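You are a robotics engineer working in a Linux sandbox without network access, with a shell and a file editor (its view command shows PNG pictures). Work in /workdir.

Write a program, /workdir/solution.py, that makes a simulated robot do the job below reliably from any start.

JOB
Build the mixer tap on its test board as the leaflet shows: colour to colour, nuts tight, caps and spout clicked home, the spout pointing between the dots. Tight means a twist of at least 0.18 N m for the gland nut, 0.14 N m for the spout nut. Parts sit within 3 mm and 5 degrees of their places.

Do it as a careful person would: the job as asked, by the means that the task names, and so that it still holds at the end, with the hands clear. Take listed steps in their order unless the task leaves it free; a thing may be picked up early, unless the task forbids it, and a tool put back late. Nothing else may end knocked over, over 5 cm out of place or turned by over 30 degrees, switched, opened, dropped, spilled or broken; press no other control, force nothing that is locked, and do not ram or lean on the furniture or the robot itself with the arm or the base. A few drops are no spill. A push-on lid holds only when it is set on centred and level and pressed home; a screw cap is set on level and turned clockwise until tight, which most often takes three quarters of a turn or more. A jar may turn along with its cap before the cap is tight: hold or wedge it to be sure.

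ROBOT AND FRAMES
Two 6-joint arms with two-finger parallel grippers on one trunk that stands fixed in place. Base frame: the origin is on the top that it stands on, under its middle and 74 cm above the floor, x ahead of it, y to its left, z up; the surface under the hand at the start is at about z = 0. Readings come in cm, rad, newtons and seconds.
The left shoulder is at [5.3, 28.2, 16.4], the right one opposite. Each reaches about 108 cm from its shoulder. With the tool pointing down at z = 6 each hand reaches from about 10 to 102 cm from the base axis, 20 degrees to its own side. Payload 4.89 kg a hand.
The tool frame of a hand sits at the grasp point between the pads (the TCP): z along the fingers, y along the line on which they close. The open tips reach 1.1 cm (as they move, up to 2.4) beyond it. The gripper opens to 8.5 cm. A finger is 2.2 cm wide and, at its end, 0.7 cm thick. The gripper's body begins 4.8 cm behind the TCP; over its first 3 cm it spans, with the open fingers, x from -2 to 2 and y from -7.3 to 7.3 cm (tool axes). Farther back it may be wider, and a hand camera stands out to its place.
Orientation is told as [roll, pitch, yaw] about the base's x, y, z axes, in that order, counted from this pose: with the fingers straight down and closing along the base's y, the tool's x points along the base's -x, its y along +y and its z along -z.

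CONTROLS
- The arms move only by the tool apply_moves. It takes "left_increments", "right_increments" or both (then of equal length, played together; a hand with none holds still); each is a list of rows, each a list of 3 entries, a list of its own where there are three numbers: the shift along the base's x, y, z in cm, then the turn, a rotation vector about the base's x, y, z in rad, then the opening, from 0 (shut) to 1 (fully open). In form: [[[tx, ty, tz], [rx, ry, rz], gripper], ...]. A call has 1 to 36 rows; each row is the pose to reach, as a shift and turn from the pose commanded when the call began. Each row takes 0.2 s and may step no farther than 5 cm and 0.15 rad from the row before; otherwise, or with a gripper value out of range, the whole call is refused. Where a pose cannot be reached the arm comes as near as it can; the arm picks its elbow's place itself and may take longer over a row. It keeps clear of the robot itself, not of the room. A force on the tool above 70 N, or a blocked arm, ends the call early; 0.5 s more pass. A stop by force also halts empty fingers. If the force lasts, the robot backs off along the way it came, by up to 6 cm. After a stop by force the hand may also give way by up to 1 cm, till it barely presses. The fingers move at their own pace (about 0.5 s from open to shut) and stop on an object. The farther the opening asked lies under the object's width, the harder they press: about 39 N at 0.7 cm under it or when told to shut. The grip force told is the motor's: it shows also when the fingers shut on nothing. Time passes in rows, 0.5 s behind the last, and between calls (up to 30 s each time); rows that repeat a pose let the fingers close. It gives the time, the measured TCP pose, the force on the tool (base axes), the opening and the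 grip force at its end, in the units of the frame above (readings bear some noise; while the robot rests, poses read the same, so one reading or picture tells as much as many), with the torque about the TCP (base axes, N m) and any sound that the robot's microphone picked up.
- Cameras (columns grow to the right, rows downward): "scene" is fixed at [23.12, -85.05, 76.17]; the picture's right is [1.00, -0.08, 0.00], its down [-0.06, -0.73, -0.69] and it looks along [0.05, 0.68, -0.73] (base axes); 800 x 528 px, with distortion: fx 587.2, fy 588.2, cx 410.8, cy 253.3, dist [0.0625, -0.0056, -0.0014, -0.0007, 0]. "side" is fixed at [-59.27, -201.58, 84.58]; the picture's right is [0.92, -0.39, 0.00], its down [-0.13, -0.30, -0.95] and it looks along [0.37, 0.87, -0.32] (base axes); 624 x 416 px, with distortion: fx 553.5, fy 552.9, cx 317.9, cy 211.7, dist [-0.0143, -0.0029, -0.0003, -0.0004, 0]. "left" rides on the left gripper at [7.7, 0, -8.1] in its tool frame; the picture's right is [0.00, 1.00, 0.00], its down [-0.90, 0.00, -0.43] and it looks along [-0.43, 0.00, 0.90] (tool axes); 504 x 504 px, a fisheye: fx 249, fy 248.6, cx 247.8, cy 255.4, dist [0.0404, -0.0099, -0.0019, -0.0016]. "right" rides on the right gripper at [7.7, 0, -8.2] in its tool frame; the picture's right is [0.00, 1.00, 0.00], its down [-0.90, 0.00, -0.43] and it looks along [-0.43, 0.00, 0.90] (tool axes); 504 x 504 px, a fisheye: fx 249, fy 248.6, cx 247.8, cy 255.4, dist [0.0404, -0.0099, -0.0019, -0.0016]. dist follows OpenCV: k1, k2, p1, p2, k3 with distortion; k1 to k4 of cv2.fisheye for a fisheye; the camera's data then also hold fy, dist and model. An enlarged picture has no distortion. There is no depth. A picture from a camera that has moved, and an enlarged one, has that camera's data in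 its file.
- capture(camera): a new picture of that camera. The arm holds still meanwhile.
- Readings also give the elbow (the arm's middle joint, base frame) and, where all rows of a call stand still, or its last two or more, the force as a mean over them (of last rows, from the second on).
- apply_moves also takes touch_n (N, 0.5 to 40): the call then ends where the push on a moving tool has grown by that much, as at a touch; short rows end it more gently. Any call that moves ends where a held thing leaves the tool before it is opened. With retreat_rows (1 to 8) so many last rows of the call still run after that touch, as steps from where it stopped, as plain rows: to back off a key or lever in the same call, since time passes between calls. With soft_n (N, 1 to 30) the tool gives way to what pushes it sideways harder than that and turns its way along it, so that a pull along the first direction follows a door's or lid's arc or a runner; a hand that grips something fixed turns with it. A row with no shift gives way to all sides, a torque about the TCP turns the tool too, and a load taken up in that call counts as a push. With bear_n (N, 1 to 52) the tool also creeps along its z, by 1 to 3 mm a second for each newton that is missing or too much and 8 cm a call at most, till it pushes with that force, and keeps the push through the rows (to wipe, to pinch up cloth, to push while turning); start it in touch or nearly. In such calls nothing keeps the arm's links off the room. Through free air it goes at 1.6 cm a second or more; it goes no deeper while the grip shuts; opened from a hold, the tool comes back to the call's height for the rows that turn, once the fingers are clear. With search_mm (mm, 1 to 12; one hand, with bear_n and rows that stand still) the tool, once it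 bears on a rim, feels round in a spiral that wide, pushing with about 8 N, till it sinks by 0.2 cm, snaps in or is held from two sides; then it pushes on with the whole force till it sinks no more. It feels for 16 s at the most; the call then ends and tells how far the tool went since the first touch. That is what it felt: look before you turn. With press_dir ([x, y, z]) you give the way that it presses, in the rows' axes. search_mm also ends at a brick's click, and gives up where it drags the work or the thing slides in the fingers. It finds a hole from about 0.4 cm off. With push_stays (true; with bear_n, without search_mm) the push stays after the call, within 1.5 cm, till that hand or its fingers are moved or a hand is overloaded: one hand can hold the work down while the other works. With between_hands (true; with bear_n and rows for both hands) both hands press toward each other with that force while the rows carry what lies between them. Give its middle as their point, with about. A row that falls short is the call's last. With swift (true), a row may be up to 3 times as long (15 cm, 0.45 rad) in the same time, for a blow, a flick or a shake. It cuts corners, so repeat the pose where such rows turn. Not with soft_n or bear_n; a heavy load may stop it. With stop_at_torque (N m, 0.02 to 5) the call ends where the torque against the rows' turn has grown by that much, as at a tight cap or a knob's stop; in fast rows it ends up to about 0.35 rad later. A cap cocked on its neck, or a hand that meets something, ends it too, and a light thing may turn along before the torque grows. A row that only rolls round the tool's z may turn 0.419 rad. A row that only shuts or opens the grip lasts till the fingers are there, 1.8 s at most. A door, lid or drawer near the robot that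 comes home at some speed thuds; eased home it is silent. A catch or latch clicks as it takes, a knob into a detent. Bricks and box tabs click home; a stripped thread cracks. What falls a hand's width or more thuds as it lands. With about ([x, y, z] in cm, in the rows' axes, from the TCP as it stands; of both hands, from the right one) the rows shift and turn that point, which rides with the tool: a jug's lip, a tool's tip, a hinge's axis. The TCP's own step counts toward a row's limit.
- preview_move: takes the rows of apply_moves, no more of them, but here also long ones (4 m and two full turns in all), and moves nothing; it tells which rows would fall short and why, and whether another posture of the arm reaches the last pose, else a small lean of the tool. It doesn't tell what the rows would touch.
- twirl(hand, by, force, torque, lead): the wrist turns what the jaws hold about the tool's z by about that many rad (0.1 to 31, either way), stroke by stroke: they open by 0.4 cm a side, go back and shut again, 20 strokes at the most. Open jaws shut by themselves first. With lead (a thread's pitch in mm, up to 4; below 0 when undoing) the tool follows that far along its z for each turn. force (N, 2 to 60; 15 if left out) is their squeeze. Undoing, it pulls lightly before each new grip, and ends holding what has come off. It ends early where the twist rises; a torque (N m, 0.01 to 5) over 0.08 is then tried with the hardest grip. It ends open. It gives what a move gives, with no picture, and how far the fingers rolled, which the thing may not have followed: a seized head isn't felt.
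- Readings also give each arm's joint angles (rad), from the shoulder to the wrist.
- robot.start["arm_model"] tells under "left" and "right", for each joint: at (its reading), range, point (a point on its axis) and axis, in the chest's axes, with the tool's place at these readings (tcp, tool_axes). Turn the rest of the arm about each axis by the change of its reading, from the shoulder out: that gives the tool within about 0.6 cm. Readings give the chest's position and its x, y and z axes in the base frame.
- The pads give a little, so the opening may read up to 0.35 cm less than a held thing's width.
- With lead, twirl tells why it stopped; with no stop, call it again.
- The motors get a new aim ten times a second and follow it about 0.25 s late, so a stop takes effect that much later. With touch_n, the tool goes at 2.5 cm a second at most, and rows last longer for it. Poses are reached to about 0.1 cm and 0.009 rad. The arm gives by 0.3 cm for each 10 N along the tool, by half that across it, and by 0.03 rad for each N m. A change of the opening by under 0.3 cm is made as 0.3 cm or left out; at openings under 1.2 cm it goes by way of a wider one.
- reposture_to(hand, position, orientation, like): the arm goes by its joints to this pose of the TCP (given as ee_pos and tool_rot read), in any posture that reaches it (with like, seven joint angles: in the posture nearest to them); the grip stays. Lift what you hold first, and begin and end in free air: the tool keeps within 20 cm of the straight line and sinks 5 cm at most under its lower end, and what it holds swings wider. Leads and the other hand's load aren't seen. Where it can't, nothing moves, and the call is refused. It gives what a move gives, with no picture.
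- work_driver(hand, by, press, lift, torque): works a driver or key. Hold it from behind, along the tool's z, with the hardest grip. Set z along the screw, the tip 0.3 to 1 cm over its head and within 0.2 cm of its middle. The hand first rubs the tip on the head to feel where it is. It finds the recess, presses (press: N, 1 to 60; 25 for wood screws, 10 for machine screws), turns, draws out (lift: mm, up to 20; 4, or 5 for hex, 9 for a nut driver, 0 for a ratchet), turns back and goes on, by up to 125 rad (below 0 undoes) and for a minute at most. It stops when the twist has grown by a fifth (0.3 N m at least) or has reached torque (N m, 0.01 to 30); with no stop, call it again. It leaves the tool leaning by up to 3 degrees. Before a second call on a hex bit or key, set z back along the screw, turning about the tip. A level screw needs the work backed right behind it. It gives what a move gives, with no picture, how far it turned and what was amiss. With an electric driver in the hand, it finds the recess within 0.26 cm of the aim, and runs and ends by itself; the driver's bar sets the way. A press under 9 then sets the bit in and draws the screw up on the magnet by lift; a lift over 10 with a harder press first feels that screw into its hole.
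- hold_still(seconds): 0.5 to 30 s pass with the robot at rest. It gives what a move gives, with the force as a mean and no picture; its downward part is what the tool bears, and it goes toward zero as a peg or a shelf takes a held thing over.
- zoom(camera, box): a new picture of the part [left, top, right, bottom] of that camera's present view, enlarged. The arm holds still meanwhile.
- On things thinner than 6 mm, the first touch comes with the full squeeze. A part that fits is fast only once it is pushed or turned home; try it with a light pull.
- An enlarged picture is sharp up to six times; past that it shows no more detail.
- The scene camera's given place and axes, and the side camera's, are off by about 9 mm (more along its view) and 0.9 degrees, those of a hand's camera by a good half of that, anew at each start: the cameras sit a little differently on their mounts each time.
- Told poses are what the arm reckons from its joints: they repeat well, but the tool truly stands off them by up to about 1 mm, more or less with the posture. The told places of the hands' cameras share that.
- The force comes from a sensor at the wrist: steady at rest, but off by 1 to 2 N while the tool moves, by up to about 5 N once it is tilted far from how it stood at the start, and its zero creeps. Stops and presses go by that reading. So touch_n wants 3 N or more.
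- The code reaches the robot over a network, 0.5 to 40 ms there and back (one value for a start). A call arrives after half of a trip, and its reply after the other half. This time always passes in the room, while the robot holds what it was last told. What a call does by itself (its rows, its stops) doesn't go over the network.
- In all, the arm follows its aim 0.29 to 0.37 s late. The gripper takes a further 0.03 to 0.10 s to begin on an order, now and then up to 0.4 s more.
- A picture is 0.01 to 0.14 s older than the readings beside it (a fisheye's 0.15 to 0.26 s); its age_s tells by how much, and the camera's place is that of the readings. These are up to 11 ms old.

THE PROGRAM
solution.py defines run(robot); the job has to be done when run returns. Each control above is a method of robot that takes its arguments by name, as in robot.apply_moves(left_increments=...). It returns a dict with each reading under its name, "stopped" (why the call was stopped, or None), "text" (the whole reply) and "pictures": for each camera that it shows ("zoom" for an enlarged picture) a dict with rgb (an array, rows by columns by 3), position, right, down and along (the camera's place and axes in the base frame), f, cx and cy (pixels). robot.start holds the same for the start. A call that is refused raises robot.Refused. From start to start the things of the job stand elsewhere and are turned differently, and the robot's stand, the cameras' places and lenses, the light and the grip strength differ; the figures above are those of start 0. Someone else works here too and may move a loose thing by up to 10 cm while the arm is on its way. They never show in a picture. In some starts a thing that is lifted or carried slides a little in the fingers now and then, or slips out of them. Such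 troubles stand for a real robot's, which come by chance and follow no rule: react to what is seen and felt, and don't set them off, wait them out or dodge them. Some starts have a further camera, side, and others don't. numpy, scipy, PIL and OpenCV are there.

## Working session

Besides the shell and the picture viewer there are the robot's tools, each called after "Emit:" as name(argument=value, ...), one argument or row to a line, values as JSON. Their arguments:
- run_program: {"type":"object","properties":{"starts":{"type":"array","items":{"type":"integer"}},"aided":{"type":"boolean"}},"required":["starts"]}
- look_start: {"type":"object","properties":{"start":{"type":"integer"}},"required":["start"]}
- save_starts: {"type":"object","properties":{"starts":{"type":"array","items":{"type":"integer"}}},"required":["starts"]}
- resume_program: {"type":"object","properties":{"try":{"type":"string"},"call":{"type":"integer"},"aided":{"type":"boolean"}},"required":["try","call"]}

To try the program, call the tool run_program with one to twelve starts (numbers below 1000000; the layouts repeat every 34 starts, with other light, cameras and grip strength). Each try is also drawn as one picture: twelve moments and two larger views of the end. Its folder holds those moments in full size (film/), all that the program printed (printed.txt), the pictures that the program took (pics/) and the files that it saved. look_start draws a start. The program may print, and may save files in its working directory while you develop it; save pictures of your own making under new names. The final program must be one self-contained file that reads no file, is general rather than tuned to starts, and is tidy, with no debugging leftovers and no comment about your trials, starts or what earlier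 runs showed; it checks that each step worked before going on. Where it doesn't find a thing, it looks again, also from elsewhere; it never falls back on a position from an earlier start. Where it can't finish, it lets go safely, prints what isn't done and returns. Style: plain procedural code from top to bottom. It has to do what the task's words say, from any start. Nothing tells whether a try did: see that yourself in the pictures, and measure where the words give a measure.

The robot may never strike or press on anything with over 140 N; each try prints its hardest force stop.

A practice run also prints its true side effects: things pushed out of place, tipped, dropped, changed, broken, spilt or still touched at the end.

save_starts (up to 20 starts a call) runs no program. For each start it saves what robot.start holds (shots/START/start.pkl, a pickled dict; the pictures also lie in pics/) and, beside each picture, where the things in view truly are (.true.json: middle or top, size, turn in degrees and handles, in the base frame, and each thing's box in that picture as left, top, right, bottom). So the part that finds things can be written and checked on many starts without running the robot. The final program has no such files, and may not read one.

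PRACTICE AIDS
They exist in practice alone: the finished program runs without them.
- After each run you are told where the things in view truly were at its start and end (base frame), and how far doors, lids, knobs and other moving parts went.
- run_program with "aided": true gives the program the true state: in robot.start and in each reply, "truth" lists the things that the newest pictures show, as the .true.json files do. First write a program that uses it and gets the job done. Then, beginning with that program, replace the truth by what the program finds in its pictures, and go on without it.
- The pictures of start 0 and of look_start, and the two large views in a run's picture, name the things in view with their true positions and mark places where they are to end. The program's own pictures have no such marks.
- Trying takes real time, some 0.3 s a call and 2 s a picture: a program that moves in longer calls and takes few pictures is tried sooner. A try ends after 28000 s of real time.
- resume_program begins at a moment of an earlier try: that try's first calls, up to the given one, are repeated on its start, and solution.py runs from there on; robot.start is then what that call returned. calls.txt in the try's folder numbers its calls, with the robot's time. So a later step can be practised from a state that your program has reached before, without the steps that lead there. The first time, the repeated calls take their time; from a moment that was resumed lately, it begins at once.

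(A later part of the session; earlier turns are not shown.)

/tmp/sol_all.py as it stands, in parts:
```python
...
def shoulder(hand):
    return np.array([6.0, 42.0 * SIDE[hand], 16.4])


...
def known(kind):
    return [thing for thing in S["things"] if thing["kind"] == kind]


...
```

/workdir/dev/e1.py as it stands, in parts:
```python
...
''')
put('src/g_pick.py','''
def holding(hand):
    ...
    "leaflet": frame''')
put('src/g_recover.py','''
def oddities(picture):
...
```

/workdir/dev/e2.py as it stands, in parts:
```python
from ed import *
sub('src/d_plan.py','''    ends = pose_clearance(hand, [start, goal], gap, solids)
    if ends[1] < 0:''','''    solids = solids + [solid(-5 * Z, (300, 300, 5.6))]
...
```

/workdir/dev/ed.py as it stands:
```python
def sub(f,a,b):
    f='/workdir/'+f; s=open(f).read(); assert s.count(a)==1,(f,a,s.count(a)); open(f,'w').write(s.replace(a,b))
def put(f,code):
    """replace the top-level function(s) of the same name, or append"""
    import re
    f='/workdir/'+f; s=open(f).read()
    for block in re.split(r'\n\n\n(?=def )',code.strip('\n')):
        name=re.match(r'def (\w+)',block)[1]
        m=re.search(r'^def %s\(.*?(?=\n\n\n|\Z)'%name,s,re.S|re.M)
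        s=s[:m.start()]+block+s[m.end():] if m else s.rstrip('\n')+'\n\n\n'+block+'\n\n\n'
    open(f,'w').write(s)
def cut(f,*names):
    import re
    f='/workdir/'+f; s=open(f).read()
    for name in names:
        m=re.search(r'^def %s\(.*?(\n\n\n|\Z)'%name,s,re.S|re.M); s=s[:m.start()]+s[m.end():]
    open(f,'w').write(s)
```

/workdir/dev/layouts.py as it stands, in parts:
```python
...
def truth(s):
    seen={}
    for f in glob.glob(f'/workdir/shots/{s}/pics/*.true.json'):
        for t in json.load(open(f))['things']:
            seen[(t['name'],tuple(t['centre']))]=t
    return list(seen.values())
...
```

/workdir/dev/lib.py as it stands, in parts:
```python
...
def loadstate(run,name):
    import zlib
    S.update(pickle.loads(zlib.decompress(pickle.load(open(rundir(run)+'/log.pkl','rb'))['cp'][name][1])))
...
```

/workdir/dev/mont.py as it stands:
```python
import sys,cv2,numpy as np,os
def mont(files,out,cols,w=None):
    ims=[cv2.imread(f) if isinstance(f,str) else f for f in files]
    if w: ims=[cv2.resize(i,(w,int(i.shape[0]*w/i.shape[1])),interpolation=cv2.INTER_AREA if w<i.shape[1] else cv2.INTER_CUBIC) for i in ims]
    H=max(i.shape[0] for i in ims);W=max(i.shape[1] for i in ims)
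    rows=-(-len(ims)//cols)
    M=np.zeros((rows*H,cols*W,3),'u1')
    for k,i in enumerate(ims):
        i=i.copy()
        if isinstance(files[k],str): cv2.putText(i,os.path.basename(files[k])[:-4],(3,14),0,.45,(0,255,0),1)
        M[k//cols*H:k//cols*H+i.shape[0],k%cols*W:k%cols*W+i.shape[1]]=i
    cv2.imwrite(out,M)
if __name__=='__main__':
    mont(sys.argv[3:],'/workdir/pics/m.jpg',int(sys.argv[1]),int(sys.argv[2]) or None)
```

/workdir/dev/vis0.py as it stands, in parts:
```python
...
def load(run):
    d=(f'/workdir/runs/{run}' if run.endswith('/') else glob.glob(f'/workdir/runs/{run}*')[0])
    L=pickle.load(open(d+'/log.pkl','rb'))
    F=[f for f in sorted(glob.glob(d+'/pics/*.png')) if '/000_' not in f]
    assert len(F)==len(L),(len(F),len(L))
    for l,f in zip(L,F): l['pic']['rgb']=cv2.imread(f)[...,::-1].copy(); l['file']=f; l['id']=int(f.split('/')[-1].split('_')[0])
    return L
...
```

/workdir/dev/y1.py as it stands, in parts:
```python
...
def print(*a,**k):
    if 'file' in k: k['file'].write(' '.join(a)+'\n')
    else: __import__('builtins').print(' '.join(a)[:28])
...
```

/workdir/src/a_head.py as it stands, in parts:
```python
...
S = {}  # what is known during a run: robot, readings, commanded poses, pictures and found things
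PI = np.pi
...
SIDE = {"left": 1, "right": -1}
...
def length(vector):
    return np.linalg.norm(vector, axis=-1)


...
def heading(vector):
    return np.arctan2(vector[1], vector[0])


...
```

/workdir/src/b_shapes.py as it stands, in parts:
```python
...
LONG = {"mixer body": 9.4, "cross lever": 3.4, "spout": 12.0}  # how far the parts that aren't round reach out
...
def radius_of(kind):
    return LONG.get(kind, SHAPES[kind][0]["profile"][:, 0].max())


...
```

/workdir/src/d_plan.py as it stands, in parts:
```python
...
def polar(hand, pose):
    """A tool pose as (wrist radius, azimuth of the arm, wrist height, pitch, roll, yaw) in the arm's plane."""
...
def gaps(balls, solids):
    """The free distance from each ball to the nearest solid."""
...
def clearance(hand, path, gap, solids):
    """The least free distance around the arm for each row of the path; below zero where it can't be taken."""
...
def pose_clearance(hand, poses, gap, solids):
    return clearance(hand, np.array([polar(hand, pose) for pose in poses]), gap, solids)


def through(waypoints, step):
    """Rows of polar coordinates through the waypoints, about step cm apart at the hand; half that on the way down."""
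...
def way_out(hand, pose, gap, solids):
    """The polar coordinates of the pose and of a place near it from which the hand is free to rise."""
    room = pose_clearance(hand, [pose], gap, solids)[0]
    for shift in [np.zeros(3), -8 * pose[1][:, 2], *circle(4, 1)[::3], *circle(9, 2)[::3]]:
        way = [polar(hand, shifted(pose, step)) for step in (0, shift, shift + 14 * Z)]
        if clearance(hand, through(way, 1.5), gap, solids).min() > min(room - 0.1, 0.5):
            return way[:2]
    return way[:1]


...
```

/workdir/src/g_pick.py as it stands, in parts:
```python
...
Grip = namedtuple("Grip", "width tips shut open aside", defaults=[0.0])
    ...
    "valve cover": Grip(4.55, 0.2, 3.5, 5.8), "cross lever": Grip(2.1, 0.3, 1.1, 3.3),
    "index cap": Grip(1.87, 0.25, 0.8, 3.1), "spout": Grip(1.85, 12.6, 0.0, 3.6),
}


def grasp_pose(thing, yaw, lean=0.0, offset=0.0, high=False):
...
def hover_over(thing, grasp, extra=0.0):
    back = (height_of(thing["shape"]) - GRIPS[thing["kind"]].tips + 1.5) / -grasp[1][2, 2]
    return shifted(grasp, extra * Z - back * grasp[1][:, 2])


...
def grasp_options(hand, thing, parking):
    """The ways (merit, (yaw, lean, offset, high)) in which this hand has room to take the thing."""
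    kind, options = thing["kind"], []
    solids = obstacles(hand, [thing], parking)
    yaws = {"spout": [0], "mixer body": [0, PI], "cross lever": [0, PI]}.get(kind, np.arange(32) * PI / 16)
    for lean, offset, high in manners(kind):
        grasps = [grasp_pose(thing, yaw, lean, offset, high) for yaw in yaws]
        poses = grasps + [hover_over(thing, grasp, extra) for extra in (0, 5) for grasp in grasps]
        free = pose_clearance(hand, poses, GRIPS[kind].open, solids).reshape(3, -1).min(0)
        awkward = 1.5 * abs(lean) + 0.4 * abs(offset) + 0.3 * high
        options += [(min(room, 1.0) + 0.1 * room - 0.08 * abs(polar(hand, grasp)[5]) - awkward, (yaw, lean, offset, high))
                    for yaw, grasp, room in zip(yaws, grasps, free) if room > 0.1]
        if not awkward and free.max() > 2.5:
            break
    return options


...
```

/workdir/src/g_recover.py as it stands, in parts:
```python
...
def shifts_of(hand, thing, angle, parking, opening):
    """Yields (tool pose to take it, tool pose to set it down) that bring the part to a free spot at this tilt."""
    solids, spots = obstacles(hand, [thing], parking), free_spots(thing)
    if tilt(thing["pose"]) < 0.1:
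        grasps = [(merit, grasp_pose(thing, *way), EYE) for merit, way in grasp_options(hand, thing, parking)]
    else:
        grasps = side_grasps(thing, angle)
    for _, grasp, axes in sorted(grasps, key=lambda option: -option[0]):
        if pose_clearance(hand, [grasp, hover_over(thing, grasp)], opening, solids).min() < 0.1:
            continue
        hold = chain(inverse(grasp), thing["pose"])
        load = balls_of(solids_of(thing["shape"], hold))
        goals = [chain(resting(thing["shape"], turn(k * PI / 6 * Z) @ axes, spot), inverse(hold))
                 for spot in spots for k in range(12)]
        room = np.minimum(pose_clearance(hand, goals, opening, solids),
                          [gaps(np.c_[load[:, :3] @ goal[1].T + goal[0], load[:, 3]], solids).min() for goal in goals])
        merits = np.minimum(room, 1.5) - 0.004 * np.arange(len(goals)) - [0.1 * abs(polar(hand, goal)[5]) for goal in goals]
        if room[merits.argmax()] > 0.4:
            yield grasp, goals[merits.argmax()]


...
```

```bash
cd /workdir; cat src/h_build.py src/i_run.py dev/hook.py dev/y1.py dev/y5.py dev/lib.py
```

```text
# ---------------------------------------------------------------- fitting a part

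# over, base: the shape that marks the part's place, and the height of its foot; the rest are heights of the part's
# foot: entry where it meets the tap, caught where it can no longer fall off, seat where it ends.
# fingers, press: the gap and the force with which the finger tips press it home.
Place = namedtuple("Place", "over base entry caught seat fingers press")
PLACES = {
    "wall rose": Place("union", BOARD_TOP, 6.4, 2.1, 1.8, 2.9, 15),
    "union seal": Place("union", BOARD_TOP, 6.4, 6.2, 5.0, 1.6, 25),
    "mixer body": Place("union", BOARD_TOP, 6.4, 3.9, 3.6, 1.4, 30),
    "cartridge": Place("end column", 3.6, 9.8, 9.58, 7.0, 0.0, 45),
    "gland nut": Place("end column", 3.6, 14.0, 9.9, 9.2, None, None),
    "spout bush": Place("middle column", 3.6, 9.8, 9.62, 7.4, 1.0, 45),
    "spout ring": Place("spout bush", 7.4, 10.6, 10.42, 9.8, 2.5, 15),
    "spout nut": Place("spout bush", 7.4, 10.6, 9.9, 9.2, None, None),
    "valve cover": Place("gland nut", 9.2, 14.0, 9.8, 9.5, 1.6, 15),
    "cross lever": Place("stem", 7.0, 14.0, 11.8, 11.5, 1.1, 15),
    "index cap": Place("stem", 7.0, 14.0, 13.75, 13.4, 0.0, 50),
    "spout": Place("spout nut", 9.2, 11.2, 8.6, 8.17, None, None),
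}
# the leaflet's order: each part, its side (red 1, middle 0, blue -1) and, where it matters, its colour
STEPS = [
    ("wall rose", 1, None), ("wall rose", -1, None), ("union seal", 1, None), ("union seal", -1, None),
    ("mixer body", 0, None), ("cartridge", 1, "red"), ("cartridge", -1, "blue"),
    ("gland nut", 1, None), ("gland nut", -1, None), ("spout bush", 0, None), ("spout ring", 0, None),
    ("spout nut", 0, None), ("valve cover", 1, None), ("valve cover", -1, None),
    ("cross lever", 1, None), ("cross lever", -1, None), ("index cap", 1, "red"), ("index cap", -1, "blue"),
    ("spout", 0, None),
]
STEEPEST = {"mixer body": 0.3, "union seal": 0.3, "index cap": 0.3, "cartridge": 0.3}  # lean of the hand at fitting
PUSH_FITS = ("union seal", "cartridge", "spout bush", "index cap")
TWISTS = {"gland nut": 0.3, "spout nut": 0.25}  # N m, safely over what counts as tight


def planned_seat(kind, side):
    yaw = PI if kind == "spout" else -S["red side"] * PI / 2
    return on_board(0, side * S["red side"] * SPAN, PLACES[kind].seat, yaw)


def tool_for(seat, hold, height):
    """The tool pose that has the held part over its seat, with its foot at this height."""
    return chain((np.r_[seat[0][:2], height], seat[1]), inverse(hold))


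def best_spin(hand, kind, seat, hold, parking):
    """The turn of the part about its axis that leaves the hand most room at the seat; None if none does."""
    count = {"mixer body": 1, "spout": 1, "cross lever": 2}.get(kind, 24)
    spins = [(np.zeros(3), turn(2 * PI * k / count * Z)) for k in range(count)]
    tools = [tool_for(chain(seat, spin), hold, z) for z in (PLACES[kind].caught, PLACES[kind].entry + 2) for spin in spins]
    free = pose_clearance(hand, tools, GRIPS[kind].open, obstacles(hand, on_axis(seat), parking)).reshape(2, -1).min(0)
    merits = [min(room, 2) - 0.3 * abs(polar(hand, tool)[5]) - 9 * (room < 0.1) for room, tool in zip(free, tools)]
    return spins[np.argmax(merits)] if free.max() >= 0.1 else None


def on_axis(seat):
    """The body and the parts that are fitted on the same axis as this seat."""
    return [thing for thing in S["things"] if thing.get("fitted")
            and (thing["kind"] == "mixer body" or length((thing["pose"][0] - seat[0])[:2]) < 1)]


def spin_to_carry(hand, thing, grasp, seat, parking):
    """The best spin at the seat for a thing in this grasp; None if there is no way to carry it there."""
    kind, hold = thing["kind"], chain(inverse(grasp), thing["pose"])
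    spin = best_spin(hand, kind, seat, hold, parking)
    if not spin:
        return None
    S["load"][hand] = balls_of(solids_of(thing["shape"], hold)) + [0, 0, 0, 0.25]
    goal = tool_for(chain(seat, spin), hold, PLACES[kind].entry + 1.5)
    route = next(routes(hand, hover_over(thing, grasp), goal, GRIPS[kind].width, obstacles(hand, [thing], parking)), None)
    S["load"][hand] = np.zeros((0, 4))
    return spin if route else None


def choose(things, seat, failed):
    """The easiest of these things to fetch: (thing, hand, way to grasp it, spin at the seat), or None.
    Parks the other arm to suit. Ways like those that have failed count as harder."""
    options = []
    for hand in SIDE:
        away = length(S["aim"][hand][0] - seat[0]) > length(S["aim"][OTHER[hand]][0] - seat[0])
        for rank, parking in enumerate(parkings(OTHER[hand])):
            ways = [(merit, thing, way) for thing in things for merit, way in grasp_options(hand, thing, parking)
                    if abs(way[1]) <= STEEPEST.get(thing["kind"], 0.5)]
            for merit, thing, way in ways:
                doubt = sum(0.15 + 0.3 * (abs(wrap(way[0] - yaw)) < 0.5) for other, yaw in failed if other == hand)
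                options.append((merit - 0.25 * away - 0.05 * rank - doubt + min(thing["fit"], 0.7), thing, hand, way, parking))
            if max([merit for merit, _, _ in ways], default=0) > 1 and not failed:
                break
    for _, thing, hand, way, parking in sorted(options, key=lambda option: -option[0])[:200]:
        grasp = grasp_pose(thing, *way)
        spin = spin_to_carry(hand, thing, grasp, seat, parking)
        if spin and park(OTHER[hand], [parking]):
            if S["jaws"][hand] != GRIPS[thing["kind"]].open:
                set_jaws(hand, GRIPS[thing["kind"]].open)
            if way_to(hand, hover_over(thing, grasp), grasp):
                return thing, hand, way, spin
    return None


def measured_seat(hand, kind, seat, axes):
    """The seat as close pictures of the tap show it; None if they don't."""
    place, found = PLACES[kind], []
    for along in (SPAN, -SPAN) if kind == "mixer body" else (0,):
        shape, foot = SHAPES[place.over], np.r_[seat[0][:2], place.base] + along * seat[1][:, 0]
        picture = look_down_on(hand, foot + height_of(shape) * Z, 2.7, axes)
        if picture is None:
            return None
        pose, fit = slide_match(shape, (foot, EYE), picture, 0.5)
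        if fit < 0.3:
            return None
        found.append(refine(shape, pose, [picture])[0][0])
    axes = turn(heading(found[0] - found[1]) * Z) if len(found) > 1 else seat[1]
    return np.r_[np.mean(found, 0)[:2], place.seat], axes


def still_held(hand, thing):
    """Checks that the thing is in the fingers, and notes it if a picture shows that it has slid there."""
    seen, fit = hold_seen(hand, thing)
    S["slipped"] |= fit < 0.2 and S["reading"][hand + "_grip_force"] < 0.7
    if not holding(hand) or fit < 0.2:
        return holding(hand) and thing["kind"] in SOFT
    hold = chain(chain(seen, inverse(thing["first seen"])), thing["hold"])
    sight, up = unit(hold[0] - S["mount"][hand][0]), S["aim"][hand][1][2]
    shift, swing = hold[0] - thing["hold"][0], length(rotvec(hold[1] @ thing["hold"][1].T))
    slide = np.cross(shift, sight)
    if swing > 0.04 or thing["kind"] in ("spout", "spout ring") or (abs(up @ sight) > 0.93 and length(slide) > 0.07):
        thing["hold"] = hold
    elif length(slide) > 0.07:
        sunk = slide[1] / np.cross(-up, sight)[1]
        thing["hold"] = shifted(thing["hold"], -sunk * up if sunk > 0 else shift - sight * (shift @ up) / (sight @ up))
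    return True


def set_on(hand, thing, seat):
    """Lowers the held part onto the tap, feeling round till it is caught there. Tells whether it is."""
    place = PLACES[thing["kind"]]
    lowest = 5.7 if thing["kind"] == "union seal" else place.seat - 0.3
    height = place.entry
    for offset in [np.zeros(3), *circle(0.12, 0)[::4], *circle(0.25, 0)[2::4]]:
        aim = shifted(seat, offset)
        straight(hand, tool_for(aim, thing["hold"], height + 0.3), 0.7)
        straight(hand, tool_for(aim, thing["hold"], lowest), 0.15, touch_n=4)
        height = chain(told_pose(hand), thing["hold"])[0][2]
        if height > place.caught:
            height = place.caught - 0.15 + push(hand, tool_for(aim, thing["hold"], place.caught - 0.15)[0][2], 10)
        if height <= place.caught or S["slipped"]:
            return not S["slipped"]
        straight(hand, tool_for(aim, thing["hold"], height + 0.3), 0.3)
    straight(hand, tool_for(seat, thing["hold"], place.entry + 1.5), 0.5)
    return False


def tighten(hand, thing):
    """Screws the held nut on till the twist has risen to what it needs. Tells whether it did."""
    rise(hand, -0.1)
    tight = False
    for _ in range(3):
        stop = act("twirl", hand=hand, by=24, force=20, torque=TWISTS[thing["kind"]], lead=1.5)["stopped"]
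        tight = "rose to the torque" in (stop or "")
        if tight:
            break
    S["aim"][hand], S["jaws"][hand] = told_pose(hand), finger_gap(hand)
    return tight


def press_home(hand, thing, seat):
    """Presses on the part with the finger tips. Tells whether they came down to where its top belongs."""
    place = PLACES[thing["kind"]]
    top = np.r_[seat[0][:2], place.seat + height_of(thing["shape"]) + tip_reach(place.fingers)]
    pose = top, upright(heading(-S["aim"][hand][1][:, 0]))
    set_jaws(hand, place.fingers)
    if not travel(hand, shifted(pose, (place.entry - place.seat + 1.5) * Z)):
        return False
    hover = S["aim"][hand]
    straight(hand, pose, 0.2, touch_n=3)
    short = push(hand, top[2], place.press)
    if thing["kind"] in SOFT:
        set_jaws(hand, place.fingers + 1.5)
    straight(hand, hover, 1.0)
    return abs(short) < 0.2


def seated(hand, thing, seat):
    """Measures the fitted part from two sides and tells whether it is at its seat."""
    expected = {**thing, "pose": seat}
    pictures = views_of(hand, *focus_of(expected), 2)
    if len(pictures) < 2:
        return False
    pose, fit = measure(expected, pictures, 0.4)
    turned_by = length(rotvec(pose[1] @ seat[1].T))
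    return fit > 0.3 and length(pose[0] - seat[0]) < 0.27 and turned_by < 0.07


def deliver(hand, thing, seat):
    """Carries the held part to its seat and sets it on, or else puts it back. Tells whether it is on."""
    if (holding(hand) and travel(hand, tool_for(seat, thing["hold"], PLACES[thing["kind"]].entry + 1.5))
            and still_held(hand, thing) and set_on(hand, thing, seat)):
        return True
    put_back(hand, thing)
    return False


def rests_on(thing, seat):
    """Whether the loose part rests squarely on its seat, so that it only has to be fixed there."""
    askew = thing["kind"] in ("mixer body", "cross lever") and abs(thing["pose"][1][:, 0] @ seat[1][:, 1]) > 0.06
    return tilt(thing["pose"]) < 0.1 and length((thing["pose"][0] - seat[0])[:2]) < 0.3 and not askew


def secure(hand, thing, seat):
    """Fixes a part that has been set on the tap, and lets go. Tells whether it sits as it should."""
    kind, place, fixed = thing["kind"], PLACES[thing["kind"]], True
    if kind in TWISTS and S["held"][hand] and (length(thing["hold"][0][:2]) > 0.15 or thing["hold"][1][2, 2] > -0.999):
        let_go(hand, thing)
    if not (place.press or S["held"][hand] or take_on_tap(hand, thing)):
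        return False
    if kind in TWISTS:
        fixed = tighten(hand, thing)
    elif kind == "spout":
        now = chain(S["aim"][hand], thing["hold"])
        goal = np.r_[seat[0][:2], now[0][2]], seat[1]
        if length(rotvec(now[1] @ goal[1].T)) > 0.02:
            follow(hand, [chain(blend(now, goal, share), inverse(thing["hold"])) for share in np.linspace(0, 1, 30)])
        push(hand, tool_for(seat, thing["hold"], place.seat - 2)[0][2], 20 if "snap" in S["heard"] else 56)
        fixed = "snap" in S["heard"]
    elif S["held"][hand] and kind in ("cartridge", "spout bush", "index cap"):
        push(hand, tool_for(seat, thing["hold"], place.seat)[0][2], 20)
    if S["held"][hand]:
        let_go(hand, thing)
    if kind in PUSH_FITS:
        fixed = press_home(hand, thing, seat)
    if fixed and (seated(hand, thing, seat) or place.press and press_home(hand, thing, seat) and seated(hand, thing, seat)):
        thing.update(pose=seat, fitted=True)
    return "fitted" in thing


def do_step(kind, side, colour):
    """Fetches a part and fits it, starting over where that goes wrong. Tells whether it is fitted."""
    planned, failed, S["heard"] = planned_seat(kind, side), [], ""
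    for _ in range(12):
        if not (loose(kind, colour) or search(kind, colour)):
            return False
        choice = choose([thing for thing in loose(kind, colour) if tilt(thing["pose"]) < 0.1], planned, failed)
        if choice is None:
            if not make_room(loose(kind, colour)):
                return False
            continue
        thing, hand, way, spin = choice
        hold, origin = chain(inverse(grasp_pose(thing, *way)), thing["pose"]), place_of(thing)
        seat = measured_seat(hand, kind, planned, upright(heading(-tool_for(chain(planned, spin), hold, 0)[1][:, 0])))
        seat = seat and chain(seat, spin)
        if seat and pick(hand, thing, way) and deliver(hand, thing, seat) and secure(hand, thing, seat):
            return True
        failed.append((hand, way[0]))
        thing = look_round(hand, thing, origin)
        if seat and thing and rests_on(thing, seat) and secure(hand, thing, seat):
            return True
    return False


def take_on_tap(hand, thing):
    """Takes hold of a part that sits on the tap, squarely from above. Tells whether it did."""
    set_jaws(hand, GRIPS[thing["kind"]].open)
    for yaw in [0] if thing["kind"] in LONG else polar(hand, (thing["pose"][0], DOWN))[1] + np.array([0, 0.8, -0.8]):
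        grasp = grasp_pose(thing, yaw)
        if travel(hand, hover_over(thing, grasp, 3)) and straight(hand, grasp, 0.4, touch_n=5):
            set_jaws(hand, GRIPS[thing["kind"]].shut)
            take_hold(hand, thing)
            return True
    return False




def run(robot):
    begin(robot)
    done = 0
    if survey():
        while done < len(STEPS) and do_step(*STEPS[done]):
            done += 1
    for hand in SIDE:
        park(hand)
    if done < len(STEPS):
        print("Not fitted:", ", ".join(kind for kind, _, _ in STEPS[done:]))
    else:
        print("The tap is built.")

# ======== development hooks (not part of the final program)
import pickle,time,os,base64,zlib,traceback
np.set_printoptions(suppress=True,precision=2,linewidth=220,legacy='1.25')
DEV={'n':0,'pics':[],'t0':time.time(),'d':0}
def fmt(x):
    if isinstance(x,(float,np.floating)): return '%.2f'%x
    if isinstance(x,dict) and 'kind' in x: return brief(x)
    if isinstance(x,dict) and 'rgb' in x: return 'pic%d'%x['i']
    if isinstance(x,np.ndarray) and x.shape==(3,3):
        e=Rotation.from_matrix(x if x[2,2]>0 else x@DOWN).as_euler('ZYX',degrees=True); return ('' if x[2,2]>0 else 'd')+'<%.1f %.1f %.1f>'%tuple(e)
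    if isinstance(x,np.ndarray): return '['+' '.join('%.2f'%v for v in x.ravel())+']'
    if isinstance(x,(tuple,list)): return '('+' '.join(map(fmt,x))+')'
    return str(x)
def brief(t): return '%s%s(%.1f,%.1f%s%s %.2f)'%(t['colour'][0]+'.' if t.get('colour') in('red','blue') else '',t['kind'][0]+t['kind'].split()[-1][:4],*t['pose'][0][:2],' y%.0f'%np.degrees(heading(t['pose'][1][:,0])) if len(t['shape'])>1 else '',' tilt%.0f'%np.degrees(tilt(t['pose'])) if tilt(t['pose'])>.1 else '',t['fit'])
def note(*a):
    with open('log.txt','a') as f: print(f"[{DEV['n']} p{len(DEV['pics'])-1}]",*map(fmt,a),file=f)
_act=act
def act(control,**k):
    DEV['n']+=1
    assert DEV['n']<DEV.get('n0',0)+700,'too many calls'
    r=_act(control,**k)
    if control=='preview_move' and 'short' in r['text']: note('  preview',len(list(k.values())[0]),r['text'].split('(',1)[-1][:70])
    if control not in('zoom','capture','preview_move'):
        h=k.get('hand') or ('left' if 'left_increments' in k else 'right')
        o={a:b for a,b in k.items() if 'increments' not in a and a!='hand'}
        ex={a:b for a,b in r.items() if not a.startswith(('left_','right_','chest','stopped in')) and a not in('text','pictures','time_s','truth','stops so far') and 'joints allow' not in a and b is not None and 'mean' not in a}
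        if 'tr' in DEV: DEV['tr'].append('%.2f:%.0f'%(r[h+'_ee_pos'][2],r[h+'_ft_force'][2])+('(%.0f)'%np.hypot(*r[h+'_ft_force'][:2]) if np.hypot(*r[h+'_ft_force'][:2])>6 else ''))
        if 'stopped' in ex: ex['stopped']=ex['stopped'].split(': ',1)[-1].replace('the force on the tool changed by as much as was asked','touch').split('; the commanded')[0].replace('the twist at the wrist rose to the torque asked for','tight')
        odd=ex.get('stopped','touch') not in('touch','tight') or ex.get('heard','snap')!='snap' or any('reach' in a for a in ex)
        if ex or DEV.get('all'): note('!!' if odd else ' ',h[0],control[:5],np.array(r[h+'_ee_pos']),'F',np.array(r[h+'_ft_force']),'g',r[h+'_finger_gap'],str(ex)[:300])
    return r
_look=look
def look(*a,**k):
    p=_look(*a,**k); p['i']=len(DEV['pics']); p['call']=DEV['n']
    DEV['pics'].append({**{k:v for k,v in p.items() if k not in('rgb','edges')},'fits':[],'tag':DEV.get('tag','')})
    return p
_refine=refine
def refine(shape,pose,pictures,*a,**k):
    r=_refine(shape,pose,pictures,*a,**k)
    for p in pictures: DEV['pics'][p['i']]['fits'][:]=[(shape,r[0],r[1])]
    return r
_slide=slide_match
def slide_match(shape,pose,p,*a,**k):
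    r=_slide(shape,pose,p,*a,**k); DEV['pics'][p['i']]['fits'][:]=[(shape,r[0],r[1])]; DEV['fit']=r[1]; return r
def checkpoint(name):
    DEV['n0']=DEV['n']
    note('CHECKPOINT',name,'t=%.0f'%S['reading']['time_s'],'real=%.0f'%(time.time()-DEV['t0']),'cpu=%.0f'%time.process_time())
    DEV.setdefault('cp',{})[name]=(DEV['n'],zlib.compress(pickle.dumps({k:v for k,v in S.items() if k not in('robot','reading')})))
def dump():
    pickle.dump(dict(pics=DEV['pics'],mount=S.get('mount'),fix=S.get('fix'),cp=DEV.get('cp'),things=S.get('things')),open('log.pkl','wb'))
def restore(robot):
    S.update(pickle.loads(zlib.decompress(base64.b64decode(STATE[1]))),robot=robot,reading=robot.start,slipped=False); DEV['n']=DEV['n0']=STATE[0]
    if 'left_ee_pos' not in robot.start: act('hold_still',seconds=.5)
_push=push
def push(h,stop,limit):
    DEV['tr']=[]; r=_push(h,stop,limit); note(' push',stop,limit,'->',r,*DEV.pop('tr')); return r
def spy(name,extra=lambda *a,**k:()):
    if name not in globals(): return
    f=globals()[name]
    def g(*a,**k):
        r=f(*a,**k); note(('!! ' if r is not None and not isinstance(r,tuple) and not r and name!='examine' else '')+name,r,*extra(*a,**k)); return r
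    globals()[name]=g
for n in 'choose measure set_on tighten press_home seated deliver secure take_on_tap put_back look_round search make_room'.split(): spy(n)
spy('measured_seat',lambda *a:(DEV['fit'],))
spy('hold_seen',lambda h,t:('nominal',t['hold'],'g',finger_gap(h),S['reading'][h+'_grip_force']))
spy('examine',lambda h,k,c,p,f:(p,place_of(S['things'][-1])[2],DEV.pop('best',None)))
spy('carry_over',lambda h,t,g,e,s:(h,t['kind'],g,e))
_best=best_pose
def best_pose(k,g,pics):
    r=_best(k,g,pics); DEV['best']=r[0]
    for p in pics: DEV['pics'][p['i']]['fits'][:]=[(SHAPES[k],r[1],r[0][1])]
    return r
spy('pick',lambda *a:(DEV['fit'],))
spy('still_held',lambda h,t:(t['hold'],))
spy('calibrate',lambda h,u:(h,S['fix'][h]))
spy('find_leaflet',lambda h:(S['leaflet'],DEV['fit']))
spy('find_board',lambda *a:(S['board'],DEV['fit']))
_travel=travel
def travel(h,g):
    r=_travel(h,g)
    if not r:
        note('  no travel',h,g)
        if len(DEV.setdefault('cp',{}))<60: DEV['cp']['n%d'%DEV['n']]=(DEV['n'],zlib.compress(pickle.dumps({**{k:v for k,v in S.items() if k not in('robot','reading')},'goal':(h,g)})))
    return r
_add=add_things
def add_things(f):
    n=len(S['things']); _add(f); note('added',*sorted(S['things'][n:],key=lambda t:t['kind']))
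_do,_run=do_step,run
def do_step(*st):
    i=STEPS.index(st)
    if i<S.get('step',0): return True
    S['step']=i; checkpoint(str(i)); DEV['tag']=st[0]; note('STEP',i,*st); r=_do(*st)
    if not r: note('!! FAILED',*st)
    elif i==18: note('ALL DONE'); checkpoint('end')
    return r
if 'STATE' in globals(): begin,survey=restore,lambda:True
def print(*a,**k):
    if 'file' in k: k['file'].write(' '.join(a)+'\n')
    else: __import__('builtins').print(' '.join(a)[:28])
def run(robot):
    try: _run(robot)
    except Exception: note('!! CRASH',traceback.format_exc()[-700:])
    finally: dump()
_do2=do_step
def do_step(*st):
    DEV.setdefault('s0',S.get('step',0))
    return STEPS.index(st)<DEV['s0']+1 and _do2(*st)
def search(*a): return False
import glob,sys,pickle,time,json
sys.path.insert(0,'/workdir/dev')
src=''.join(open(f).read() for f in sorted(glob.glob('/workdir/src/*.py')))
open('/tmp/sol_all.py','w').write(src)
exec(compile(src,'/tmp/sol_all.py','exec'))
np.set_printoptions(suppress=True,precision=3,linewidth=200)
from mont import mont
def overlay(pic,items,text='',k=1):
    im=cv2.resize(pic['rgb'][...,::-1],None,fx=k,fy=k,interpolation=cv2.INTER_CUBIC)
    for shape,pose in items:
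        P,T=outline(shape,pose,pic,.12)
        if len(P):
            for u in drawn(pic,pose,P,T)[0]: cv2.circle(im,tuple(((u+.5)*k-.5).round().astype(int).tolist()),1 if k>1 else 0,(255,0,255),-1)
    cv2.putText(im,text,(4,20),0,.6,(0,255,0),2)
    return im
def rundir(run):
    return sorted(glob.glob('/workdir/runs/*'))[-1] if run=='last' else (glob.glob(f'/workdir/runs/{run}') or glob.glob(f'/workdir/runs/{run}*'))[0]
def loadrun(run):
    d=rundir(run); D=pickle.load(open(d+'/log.pkl','rb'))
    F=sorted([f for f in glob.glob(d+'/pics/*_zoom.png') if '/000_' not in f],key=lambda f:int(f.split('/')[-1].split('_')[0]))
    F=F[-len(D['pics']):]
    class Lazy(dict):
        def __missing__(s,k):
            if k!='rgb': raise KeyError(k)
            s[k]=cv2.imread(s['file'])[...,::-1].copy(); return s[k]
    D['pics']=[Lazy(p,file=f,edges={}) for p,f in zip(D['pics'],F)]
    S['mount']=D['mount']; S['fix']=D.get('fix')
    return D
def loadstate(run,name):
    import zlib
    S.update(pickle.loads(zlib.decompress(pickle.load(open(rundir(run)+'/log.pkl','rb'))['cp'][name][1])))
def parked(h,az=2.4):
    p=arm_points(h,np.array([[44,az*SIDE[h],44,0,0,0]])); return p[3][0],p[4][0]
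def profile(V,c,rs,zs,n=12,z0=0):
    from scipy.ndimage import maximum_filter
    a=np.linspace(0,2*PI,72,endpoint=False); R,Zz,A=np.meshgrid(rs,zs,a,indexing='ij'); out=[]
    for p in V:
        uv=project(p,np.stack([c[0]+R*np.cos(A),c[1]+R*np.sin(A),Zz+z0],-1)); t=unit(np.roll(uv,1,2)-np.roll(uv,-1,2))
        f=sample(edge_field(p['rgb'],1.),uv.reshape(-1,72,2)).reshape(*R.shape,3)
        out.append(np.maximum((-f[...,0]*(t[...,0]**2-t[...,1]**2)-f[...,1]*2*t[...,0]*t[...,1])/(f[...,2]+60),0).mean(-1))
    m=np.mean(out,0); pk=sorted(np.argwhere(m==maximum_filter(m,5)),key=lambda k:-m[tuple(k)])[:n]
    return ' '.join(f'(r{rs[i]:.2f} z{zs[j]:.2f} {m[i,j]:.2f})' for i,j in pk)
```

```bash
cd /workdir; ls runs | tail -8; cat dev/lg.sh dev/tr.sh dev/st.sh dev/layouts.py; sh dev/lg.sh 051 200 30
```

```text
047_start21
047_start22
047_start23
047_start24
048_start24
049_start18
050_start24
051_start19
# lg.sh run [width] [lines] : short log
grep -v -e CHECKP -e ' True$' -e 'pick True' -e measured_seat -e "{'stopped': 'touch'}" -e '  preview' -e 'no travel' /workdir/runs/$1*/log.txt | cut -c1-${2:-150} | head -${3:-40}
# tr.sh run : troubles
for d in $(ls -d /workdir/runs/$1_* | sort -V); do echo "== $(basename $d) $(grep CHECKP $d/log.txt | tail -1 | cut -d' ' -f4-)"; awk '/ STEP /{s=$4} /!!/{print "  s" s, $0}' $d/log.txt | grep -v 'deliver False' | cut -c1-${2:-130} | head -${3:-6}; done
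# st.sh run step [width] [lines]
awk -v s=$2 '/ STEP /{on=($4==s)} on' /workdir/runs/$(echo $1 | sed 's,/,_start,')*/log.txt | grep -v -e CHECKP -e "{'stopped': 'touch'" -e "{'stops so far'" -e measured_seat -e preview -e ' STEP ' -e ' True$' -e 'pick True'| cut -c1-${3:-150} | head -${4:-14}
import json,glob,numpy as np,cv2,pickle
def truth(s):
    seen={}
    for f in glob.glob(f'/workdir/shots/{s}/pics/*.true.json'):
        for t in json.load(open(f))['things']:
            seen[(t['name'],tuple(t['centre']))]=t
    return list(seen.values())
if __name__=='__main__':
  tiles=[]
  for s in range(36):
    d=pickle.load(open(f'/workdir/shots/{s}/start.pkl','rb'))
    p=d['pictures']['scene']
    k=3
    X,Y=np.meshgrid(90-np.arange(110*k)/k,90-np.arange(180*k)/k,indexing='ij')
    P=np.stack([X,Y,0*X],-1)-p['position']
    c=P@np.array([p['right'],p['down'],p['along']]).T
    x,y=c[...,0]/c[...,2],c[...,1]/c[...,2]; r2=x*x+y*y; D=p['dist']; g=1+D[0]*r2+D[1]*r2*r2
    im=cv2.remap(p['rgb'],(x*g*p['f']+p['cx']).astype('f4'),(y*g*p['fy']+p['cy']).astype('f4'),1)[...,::-1].copy()
    for t in truth(s):
        u=(int((90-t['centre'][1])*k),int((90-t['centre'][0])*k))
        cv2.circle(im,u,int(t['size'][0]/2*k)+2,(255,0,255),1)
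        cv2.putText(im,''.join(w[0] for w in t['name'].split()),(u[0]+6,u[1]),0,.35,(0,255,255))
    for y in(42,-42): cv2.circle(im,(int((90-y)*k),84*k),24,(255,255,255),1)
    cv2.putText(im,str(s),(5,20),0,.7,(0,255,0),2)
    tiles.append(im)
  for j in range(3):
    cv2.imwrite(f'/workdir/pics/lay{j}.jpg',np.vstack([np.hstack(tiles[j*12+i*3:j*12+i*3+3]) for i in range(4)]))
[276 p-1] STEP 4 mixer body 0 None
[276 p-1] choose None
[291 p0] carry_over None left mixer body ([37.19 38.47 5.45] d<3.4 40.1 0.0>) ([43.87 54.50 5.45] d<30.0 40.1 -0.0>)
[292 p0] look_round None
[292 p0] !! FAILED mixer body 0 None
```

```bash
cd /workdir/dev; python - <<'E'
from ed import *
sub('src/d_plan.py','''        if clearance(hand, through(way, 1.5), gap, solids).min() > min(room - 0.1, 0.5):
''','''        free = clearance(hand, through(way, 1.5), gap, solids)
        if free.min() > min(room - 0.1, 0.5) and free[-1] > 0.4:
''')
sub('src/g_pick.py','''    yaws = {"spout": [0], "mixer body": [0, PI], "cross lever": [0, PI]}.get(kind, np.arange(32) * PI / 16)
''','''    yaws = YAWS.get(kind, np.arange(32) * PI / 16)
''')
sub('src/g_pick.py','''    "index cap": Grip(1.87, 0.25, 0.8, 3.1), "spout": Grip(1.85, 12.6, 0.0, 3.6),
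}
''','''    "index cap": Grip(1.87, 0.25, 0.8, 3.1), "spout": Grip(1.85, 12.6, 0.0, 3.6),
}
YAWS = {"spout": [0], "mixer body": [0, PI], "cross lever": np.add.outer([0, PI], [0, 0.2, -0.2, 0.4, -0.4]).ravel()}
''')
sub('src/g_pick.py','''        options += [(min(room, 1.0) + 0.1 * room - 0.08 * abs(polar(hand, grasp)[5]) - awkward, (yaw, lean, offset, high))
                    for yaw, grasp, room in zip(yaws, grasps, free) if room > 0.1]
''','''        for yaw, grasp, room in zip(yaws, grasps, free):
            askew = 0.08 * abs(polar(hand, grasp)[5]) + abs(np.sin(yaw)) * (kind in LONG)
            options += [(min(room, 1.0) + 0.1 * room - askew - awkward, (yaw, lean, offset, high))] * (room > 0.1)
''')
sub('src/g_recover.py','''        room = np.minimum(pose_clearance(hand, goals, opening, solids),
                          [gaps(np.c_[load[:, :3] @ goal[1].T + goal[0], load[:, 3]], solids).min() for goal in goals])
''','''        room = np.min([pose_clearance(hand, goals, opening, solids),
                       pose_clearance(hand, [hover_over(thing, goal) for goal in goals], opening, solids),
                       [gaps(np.c_[load[:, :3] @ goal[1].T + goal[0], load[:, 3]], solids).min() for goal in goals]], 0)
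''')
E
python - <<'E'
import sys; sys.path.insert(0,'/workdir/dev')
from layouts import truth
for t in truth(21): print({k:v for k,v in t.items() if k not in('box',)})
from lib import *
loadstate('047_start21','0'); print(S['board'],S['leaflet'],S['red side']); print([ (t['kind'],t['pose'][0].round(1),round(heading(t['pose'][1][:,0]),2)) for t in S['things'] if t['kind'] in('stand','spout','mixer body','cross lever')])
E
```

```text
{'name': 'mixer body', 'centre': [16.9, 16.6, 3.1], 'size': [18.8, 3.8, 6.2], 'yaw': -60.0, 'tilt': 0, 'foot_top_z': [0.0, 6.2]}
{'name': 'wall rose', 'centre': [26.2, -39.4, 0.8], 'size': [5.6, 5.6, 1.5], 'yaw': -89.0, 'tilt': 0, 'foot_top_z': [0.0, 1.5]}
{'name': 'union seal', 'centre': [34.6, -38.4, 0.4], 'size': [2.4, 2.4, 0.8], 'yaw': -111.0, 'tilt': 0, 'foot_top_z': [0.0, 0.8]}
{'name': 'red cartridge', 'centre': [44.1, -31.5, 3.5], 'size': [2.2, 2.2, 7.0], 'yaw': -133.0, 'tilt': 0, 'foot_top_z': [0.0, 7.0]}
{'name': 'valve cover', 'centre': [34.3, 5.8, 1.0], 'size': [4.6, 4.6, 2.0], 'yaw': 86.0, 'tilt': 0, 'foot_top_z': [0.0, 2.0]}
{'name': 'cross lever', 'centre': [9.0, -10.4, 0.9], 'size': [6.8, 2.1, 1.8], 'yaw': -58.0, 'tilt': 0, 'foot_top_z': [0.0, 1.8]}
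{'name': 'wall rose', 'centre': [42.5, -25.0, 0.8], 'size': [5.6, 5.6, 1.5], 'yaw': -173.0, 'tilt': 0, 'foot_top_z': [0.0, 1.5]}
{'name': 'union seal', 'centre': [20.2, -24.5, 0.4], 'size': [2.4, 2.4, 0.8], 'yaw': -35.0, 'tilt': 0, 'foot_top_z': [0.0, 0.8]}
{'name': 'blue cartridge', 'centre': [14.4, -3.7, 3.5], 'size': [2.2, 2.2, 7.0], 'yaw': -143.0, 'tilt': 0, 'foot_top_z': [0.0, 7.0]}
{'name': 'valve cover', 'centre': [13.5, 31.6, 1.0], 'size': [4.6, 4.6, 2.0], 'yaw': 131.0, 'tilt': 0, 'foot_top_z': [0.0, 2.0]}
{'name': 'cross lever', 'centre': [15.2, -34.5, 0.9], 'size': [6.8, 2.1, 1.8], 'yaw': 93.0, 'tilt': 0, 'foot_top_z': [0.0, 1.8]}
{'name': 'spout bush', 'centre': [43.2, -13.4, 1.6], 'size': [2.4, 2.4, 3.2], 'yaw': 151.0, 'tilt': 0, 'foot_top_z': [0.0, 3.2]}
{'name': 'spout ring', 'centre': [34.8, -28.0, 0.4], 'size': [3.1, 3.1, 0.8], 'yaw': 53.0, 'tilt': 0, 'foot_top_z': [0.0, 0.8]}
{'name': 'gland nut', 'centre': [27.4, 15.7, 0.7], 'size': [3.8, 3.8, 1.4], 'yaw': -90.0, 'tilt': 0, 'foot_top_z': [0.0, 1.4]}
{'name': 'red index cap', 'centre': [43.6, 19.6, 0.6], 'size': [1.9, 1.9, 1.1], 'yaw': 110.0, 'tilt': 0, 'foot_top_z': [0.0, 1.1]}
{'name': 'gland nut', 'centre': [28.3, 24.3, 0.7], 'size': [3.8, 3.8, 1.4], 'yaw': -89.0, 'tilt': 0, 'foot_top_z': [0.0, 1.4]}
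(array([26.488, -4.929,  0.   ]), array([[ 1.,  0.,  0.],
       [-0.,  1.,  0.],
       [ 0.,  0.,  1.]])) (array([48.829, -9.109,  0.   ]), array([[ 0.998, -0.066,  0.   ],
       [ 0.066,  0.998,  0.   ],
       [ 0.   ,  0.   ,  1.   ]])) 1
[('stand', array([29.6, 39.5,  0. ]), np.float64(0.0)), ('spout', array([30.1, 39.5,  0.4]), np.float64(0.02)), ('mixer body', array([16.9, 16.7,  0. ]), np.float64(-1.05)), ('cross lever', array([  9. , -10.4,   0. ]), np.float64(2.13)), ('cross lever', array([ 15.2, -34.5,   0. ]), np.float64(1.61))]
```

```bash
cd /workdir/dev; cat > t22.py <<'E'
from lib import *
import lib
L=[]
for d in sorted(glob.glob('/workdir/runs/04[17]_*')):
    try: loadstate(d.split('/')[-1],'0')
    except Exception as e: continue
    P=[t for t in S['things'] if t['kind'] not in('stand','spout')]
    xy=np.array([t['pose'][0][:2] for t in P]); r=np.array([radius_of(t['kind']) for t in P])
    D=cdist(xy,xy)-r-r[:,None]+99*np.eye(len(P))
    st=known('stand')
    print(d.split('/')[-1],len(P),'board',S['board'][0][:2].round(1),round(heading(S['board'][1][:,0]),2),'leaf',(S['leaflet'][0]-S['board'][0])[:2].round(1),round(heading(S['leaflet'][1][:,0]),2),'stand',st[0]['pose'][0][:2].round(1) if st else None,'x',xy[:,0].min().round(1),xy[:,0].max().round(1),'y',xy[:,1].min().round(1),xy[:,1].max().round(1),'gap',D.min().round(1),'base',min((length(xy-shoulder(h)[:2])-r).min() for h in SIDE).round(1))
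E
python t22.py
```

```text
041_start0 21 board [31.5  0. ] 0.0 leaf [24.9 -3.3] 0.0 stand [36.4 44. ] x 12.1 53.7 y -51.5 35.3 gap -5.6 base 10.2
041_start1 18 board [26.5 20.1] -0.0 leaf [23.6 -2.8] -0.04 stand [31.7 64.3] x 5.5 51.0 y -17.0 75.0 gap 0.6 base 10.9
041_start10 18 board [31.5  5. ] 0.0 leaf [23.   0.5] -0.11 stand [36.1 49.2] x 8.7 49.6 y -42.5 35.3 gap 2.9 base 10.4
041_start11 18 board [31.5  5. ] 0.0 leaf [25.7  8.6] -0.05 stand [36.  49.5] x 13.9 51.4 y -40.9 42.2 gap 2.3 base 5.5
041_start12 18 board [31.5 15. ] -0.0 leaf [23.1  4. ] -0.13 stand [35.9 59.1] x 9.9 48.0 y -33.4 53.4 gap 3.4 base 11.1
041_start2 18 board [26.4 -0.1] -0.0 leaf [26.4 -0.3] -0.02 stand [31.4 45.3] x 5.5 49.8 y -47.0 54.0 gap 3.0 base 11.9
041_start4 18 board [31.5 15. ] 0.0 leaf [23.  -7.9] 0.06 stand [35.8 59.4] x 12.2 61.2 y -32.0 51.4 gap 2.7 base 9.1
041_start5 18 board [31.5 -0. ] 0.0 leaf [24.7  1.2] -0.03 stand [37.4 44.1] x 12.4 57.1 y -44.7 30.4 gap 1.0 base 10.6
041_start6 18 board [31.5 10. ] -0.0 leaf [22.7  5.3] 0.03 stand [36.1 54.6] x 5.0 47.9 y -38.5 47.6 gap 3.7 base 12.0
041_start7 18 board [31.4 -5. ] -0.0 leaf [24.2  2.3] -0.07 stand [36.5 39.2] x 7.4 54.2 y -56.8 47.1 gap 3.5 base 12.4
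041_start8 18 board [31.5 -5. ] -0.0 leaf [24.   4.1] -0.02 stand [36.  39.7] x 13.7 51.3 y -53.7 27.6 gap 3.0 base 11.5
041_start9 18 board [ 31.4 -15. ] -0.0 leaf [25.9 -3.4] -0.03 stand [36.8 29.6] x 10.7 50.3 y -57.8 35.5 gap 1.5 base 13.7
047_start13 19 board [31.4 15. ] -0.0 leaf [ 25.3 -10.8] 0.03 stand [36.1 59.2] x 13.6 54.9 y -35.4 52.6 gap -3.2 base 8.4
047_start14 18 board [31.5  5. ] -0.0 leaf [25.  -1.3] -0.06 stand [35.8 49.4] x 12.5 50.5 y -36.9 34.8 gap 1.7 base 10.1
047_start15 19 board [31.5 -0. ] -0.0 leaf [18.5 -7.8] 0.05 stand [35.8 44.9] x 4.8 59.4 y -41.3 34.2 gap -5.4 base 7.1
047_start16 18 board [31.5 -5. ] -0.0 leaf [24.2 -9. ] -0.11 stand [35. 39.] x 18.4 50.1 y -45.1 50.8 gap 2.6 base 9.6
047_start17 18 board [31.5  5. ] -0.0 leaf [23.2  5.2] -0.0 stand [35.7 50.3] x 12.0 55.1 y -44.5 41.0 gap 1.8 base 11.5
047_start18 18 board [31.5  5. ] -0.0 leaf [24.7  3.8] 0.06 stand [34.9 49.5] x 13.7 53.8 y -46.1 38.7 gap 2.1 base 12.2
047_start19 16 board [21.5 -0. ] -0.0 leaf [24.3 12.8] -0.02 stand [26.6 43.8] x -3.7 39.5 y -44.5 38.4 gap 2.4 base 10.3
047_start20 20 board [ 21.4 -10. ] 0.0 leaf [25.9 -6.5] -0.02 stand [25.6 34.2] x 4.4 52.1 y -53.1 41.9 gap -6.0 base 10.7
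047_start21 18 board [26.5 -4.9] -0.0 leaf [22.3 -4.2] 0.07 stand [29.6 39.5] x 9.0 44.0 y -39.3 31.5 gap -0.6 base 8.5
047_start22 18 board [31.5 15. ] -0.0 leaf [23.7  0. ] 0.03 stand [36.3 58.5] x 8.0 50.4 y -29.3 51.8 gap 2.9 base 11.6
047_start23 20 board [31.4 -5. ] -0.0 leaf [25.4 -1.8] -0.05 stand [35.4 38.5] x 13.2 55.3 y -49.5 25.4 gap -6.1 base 10.4
```

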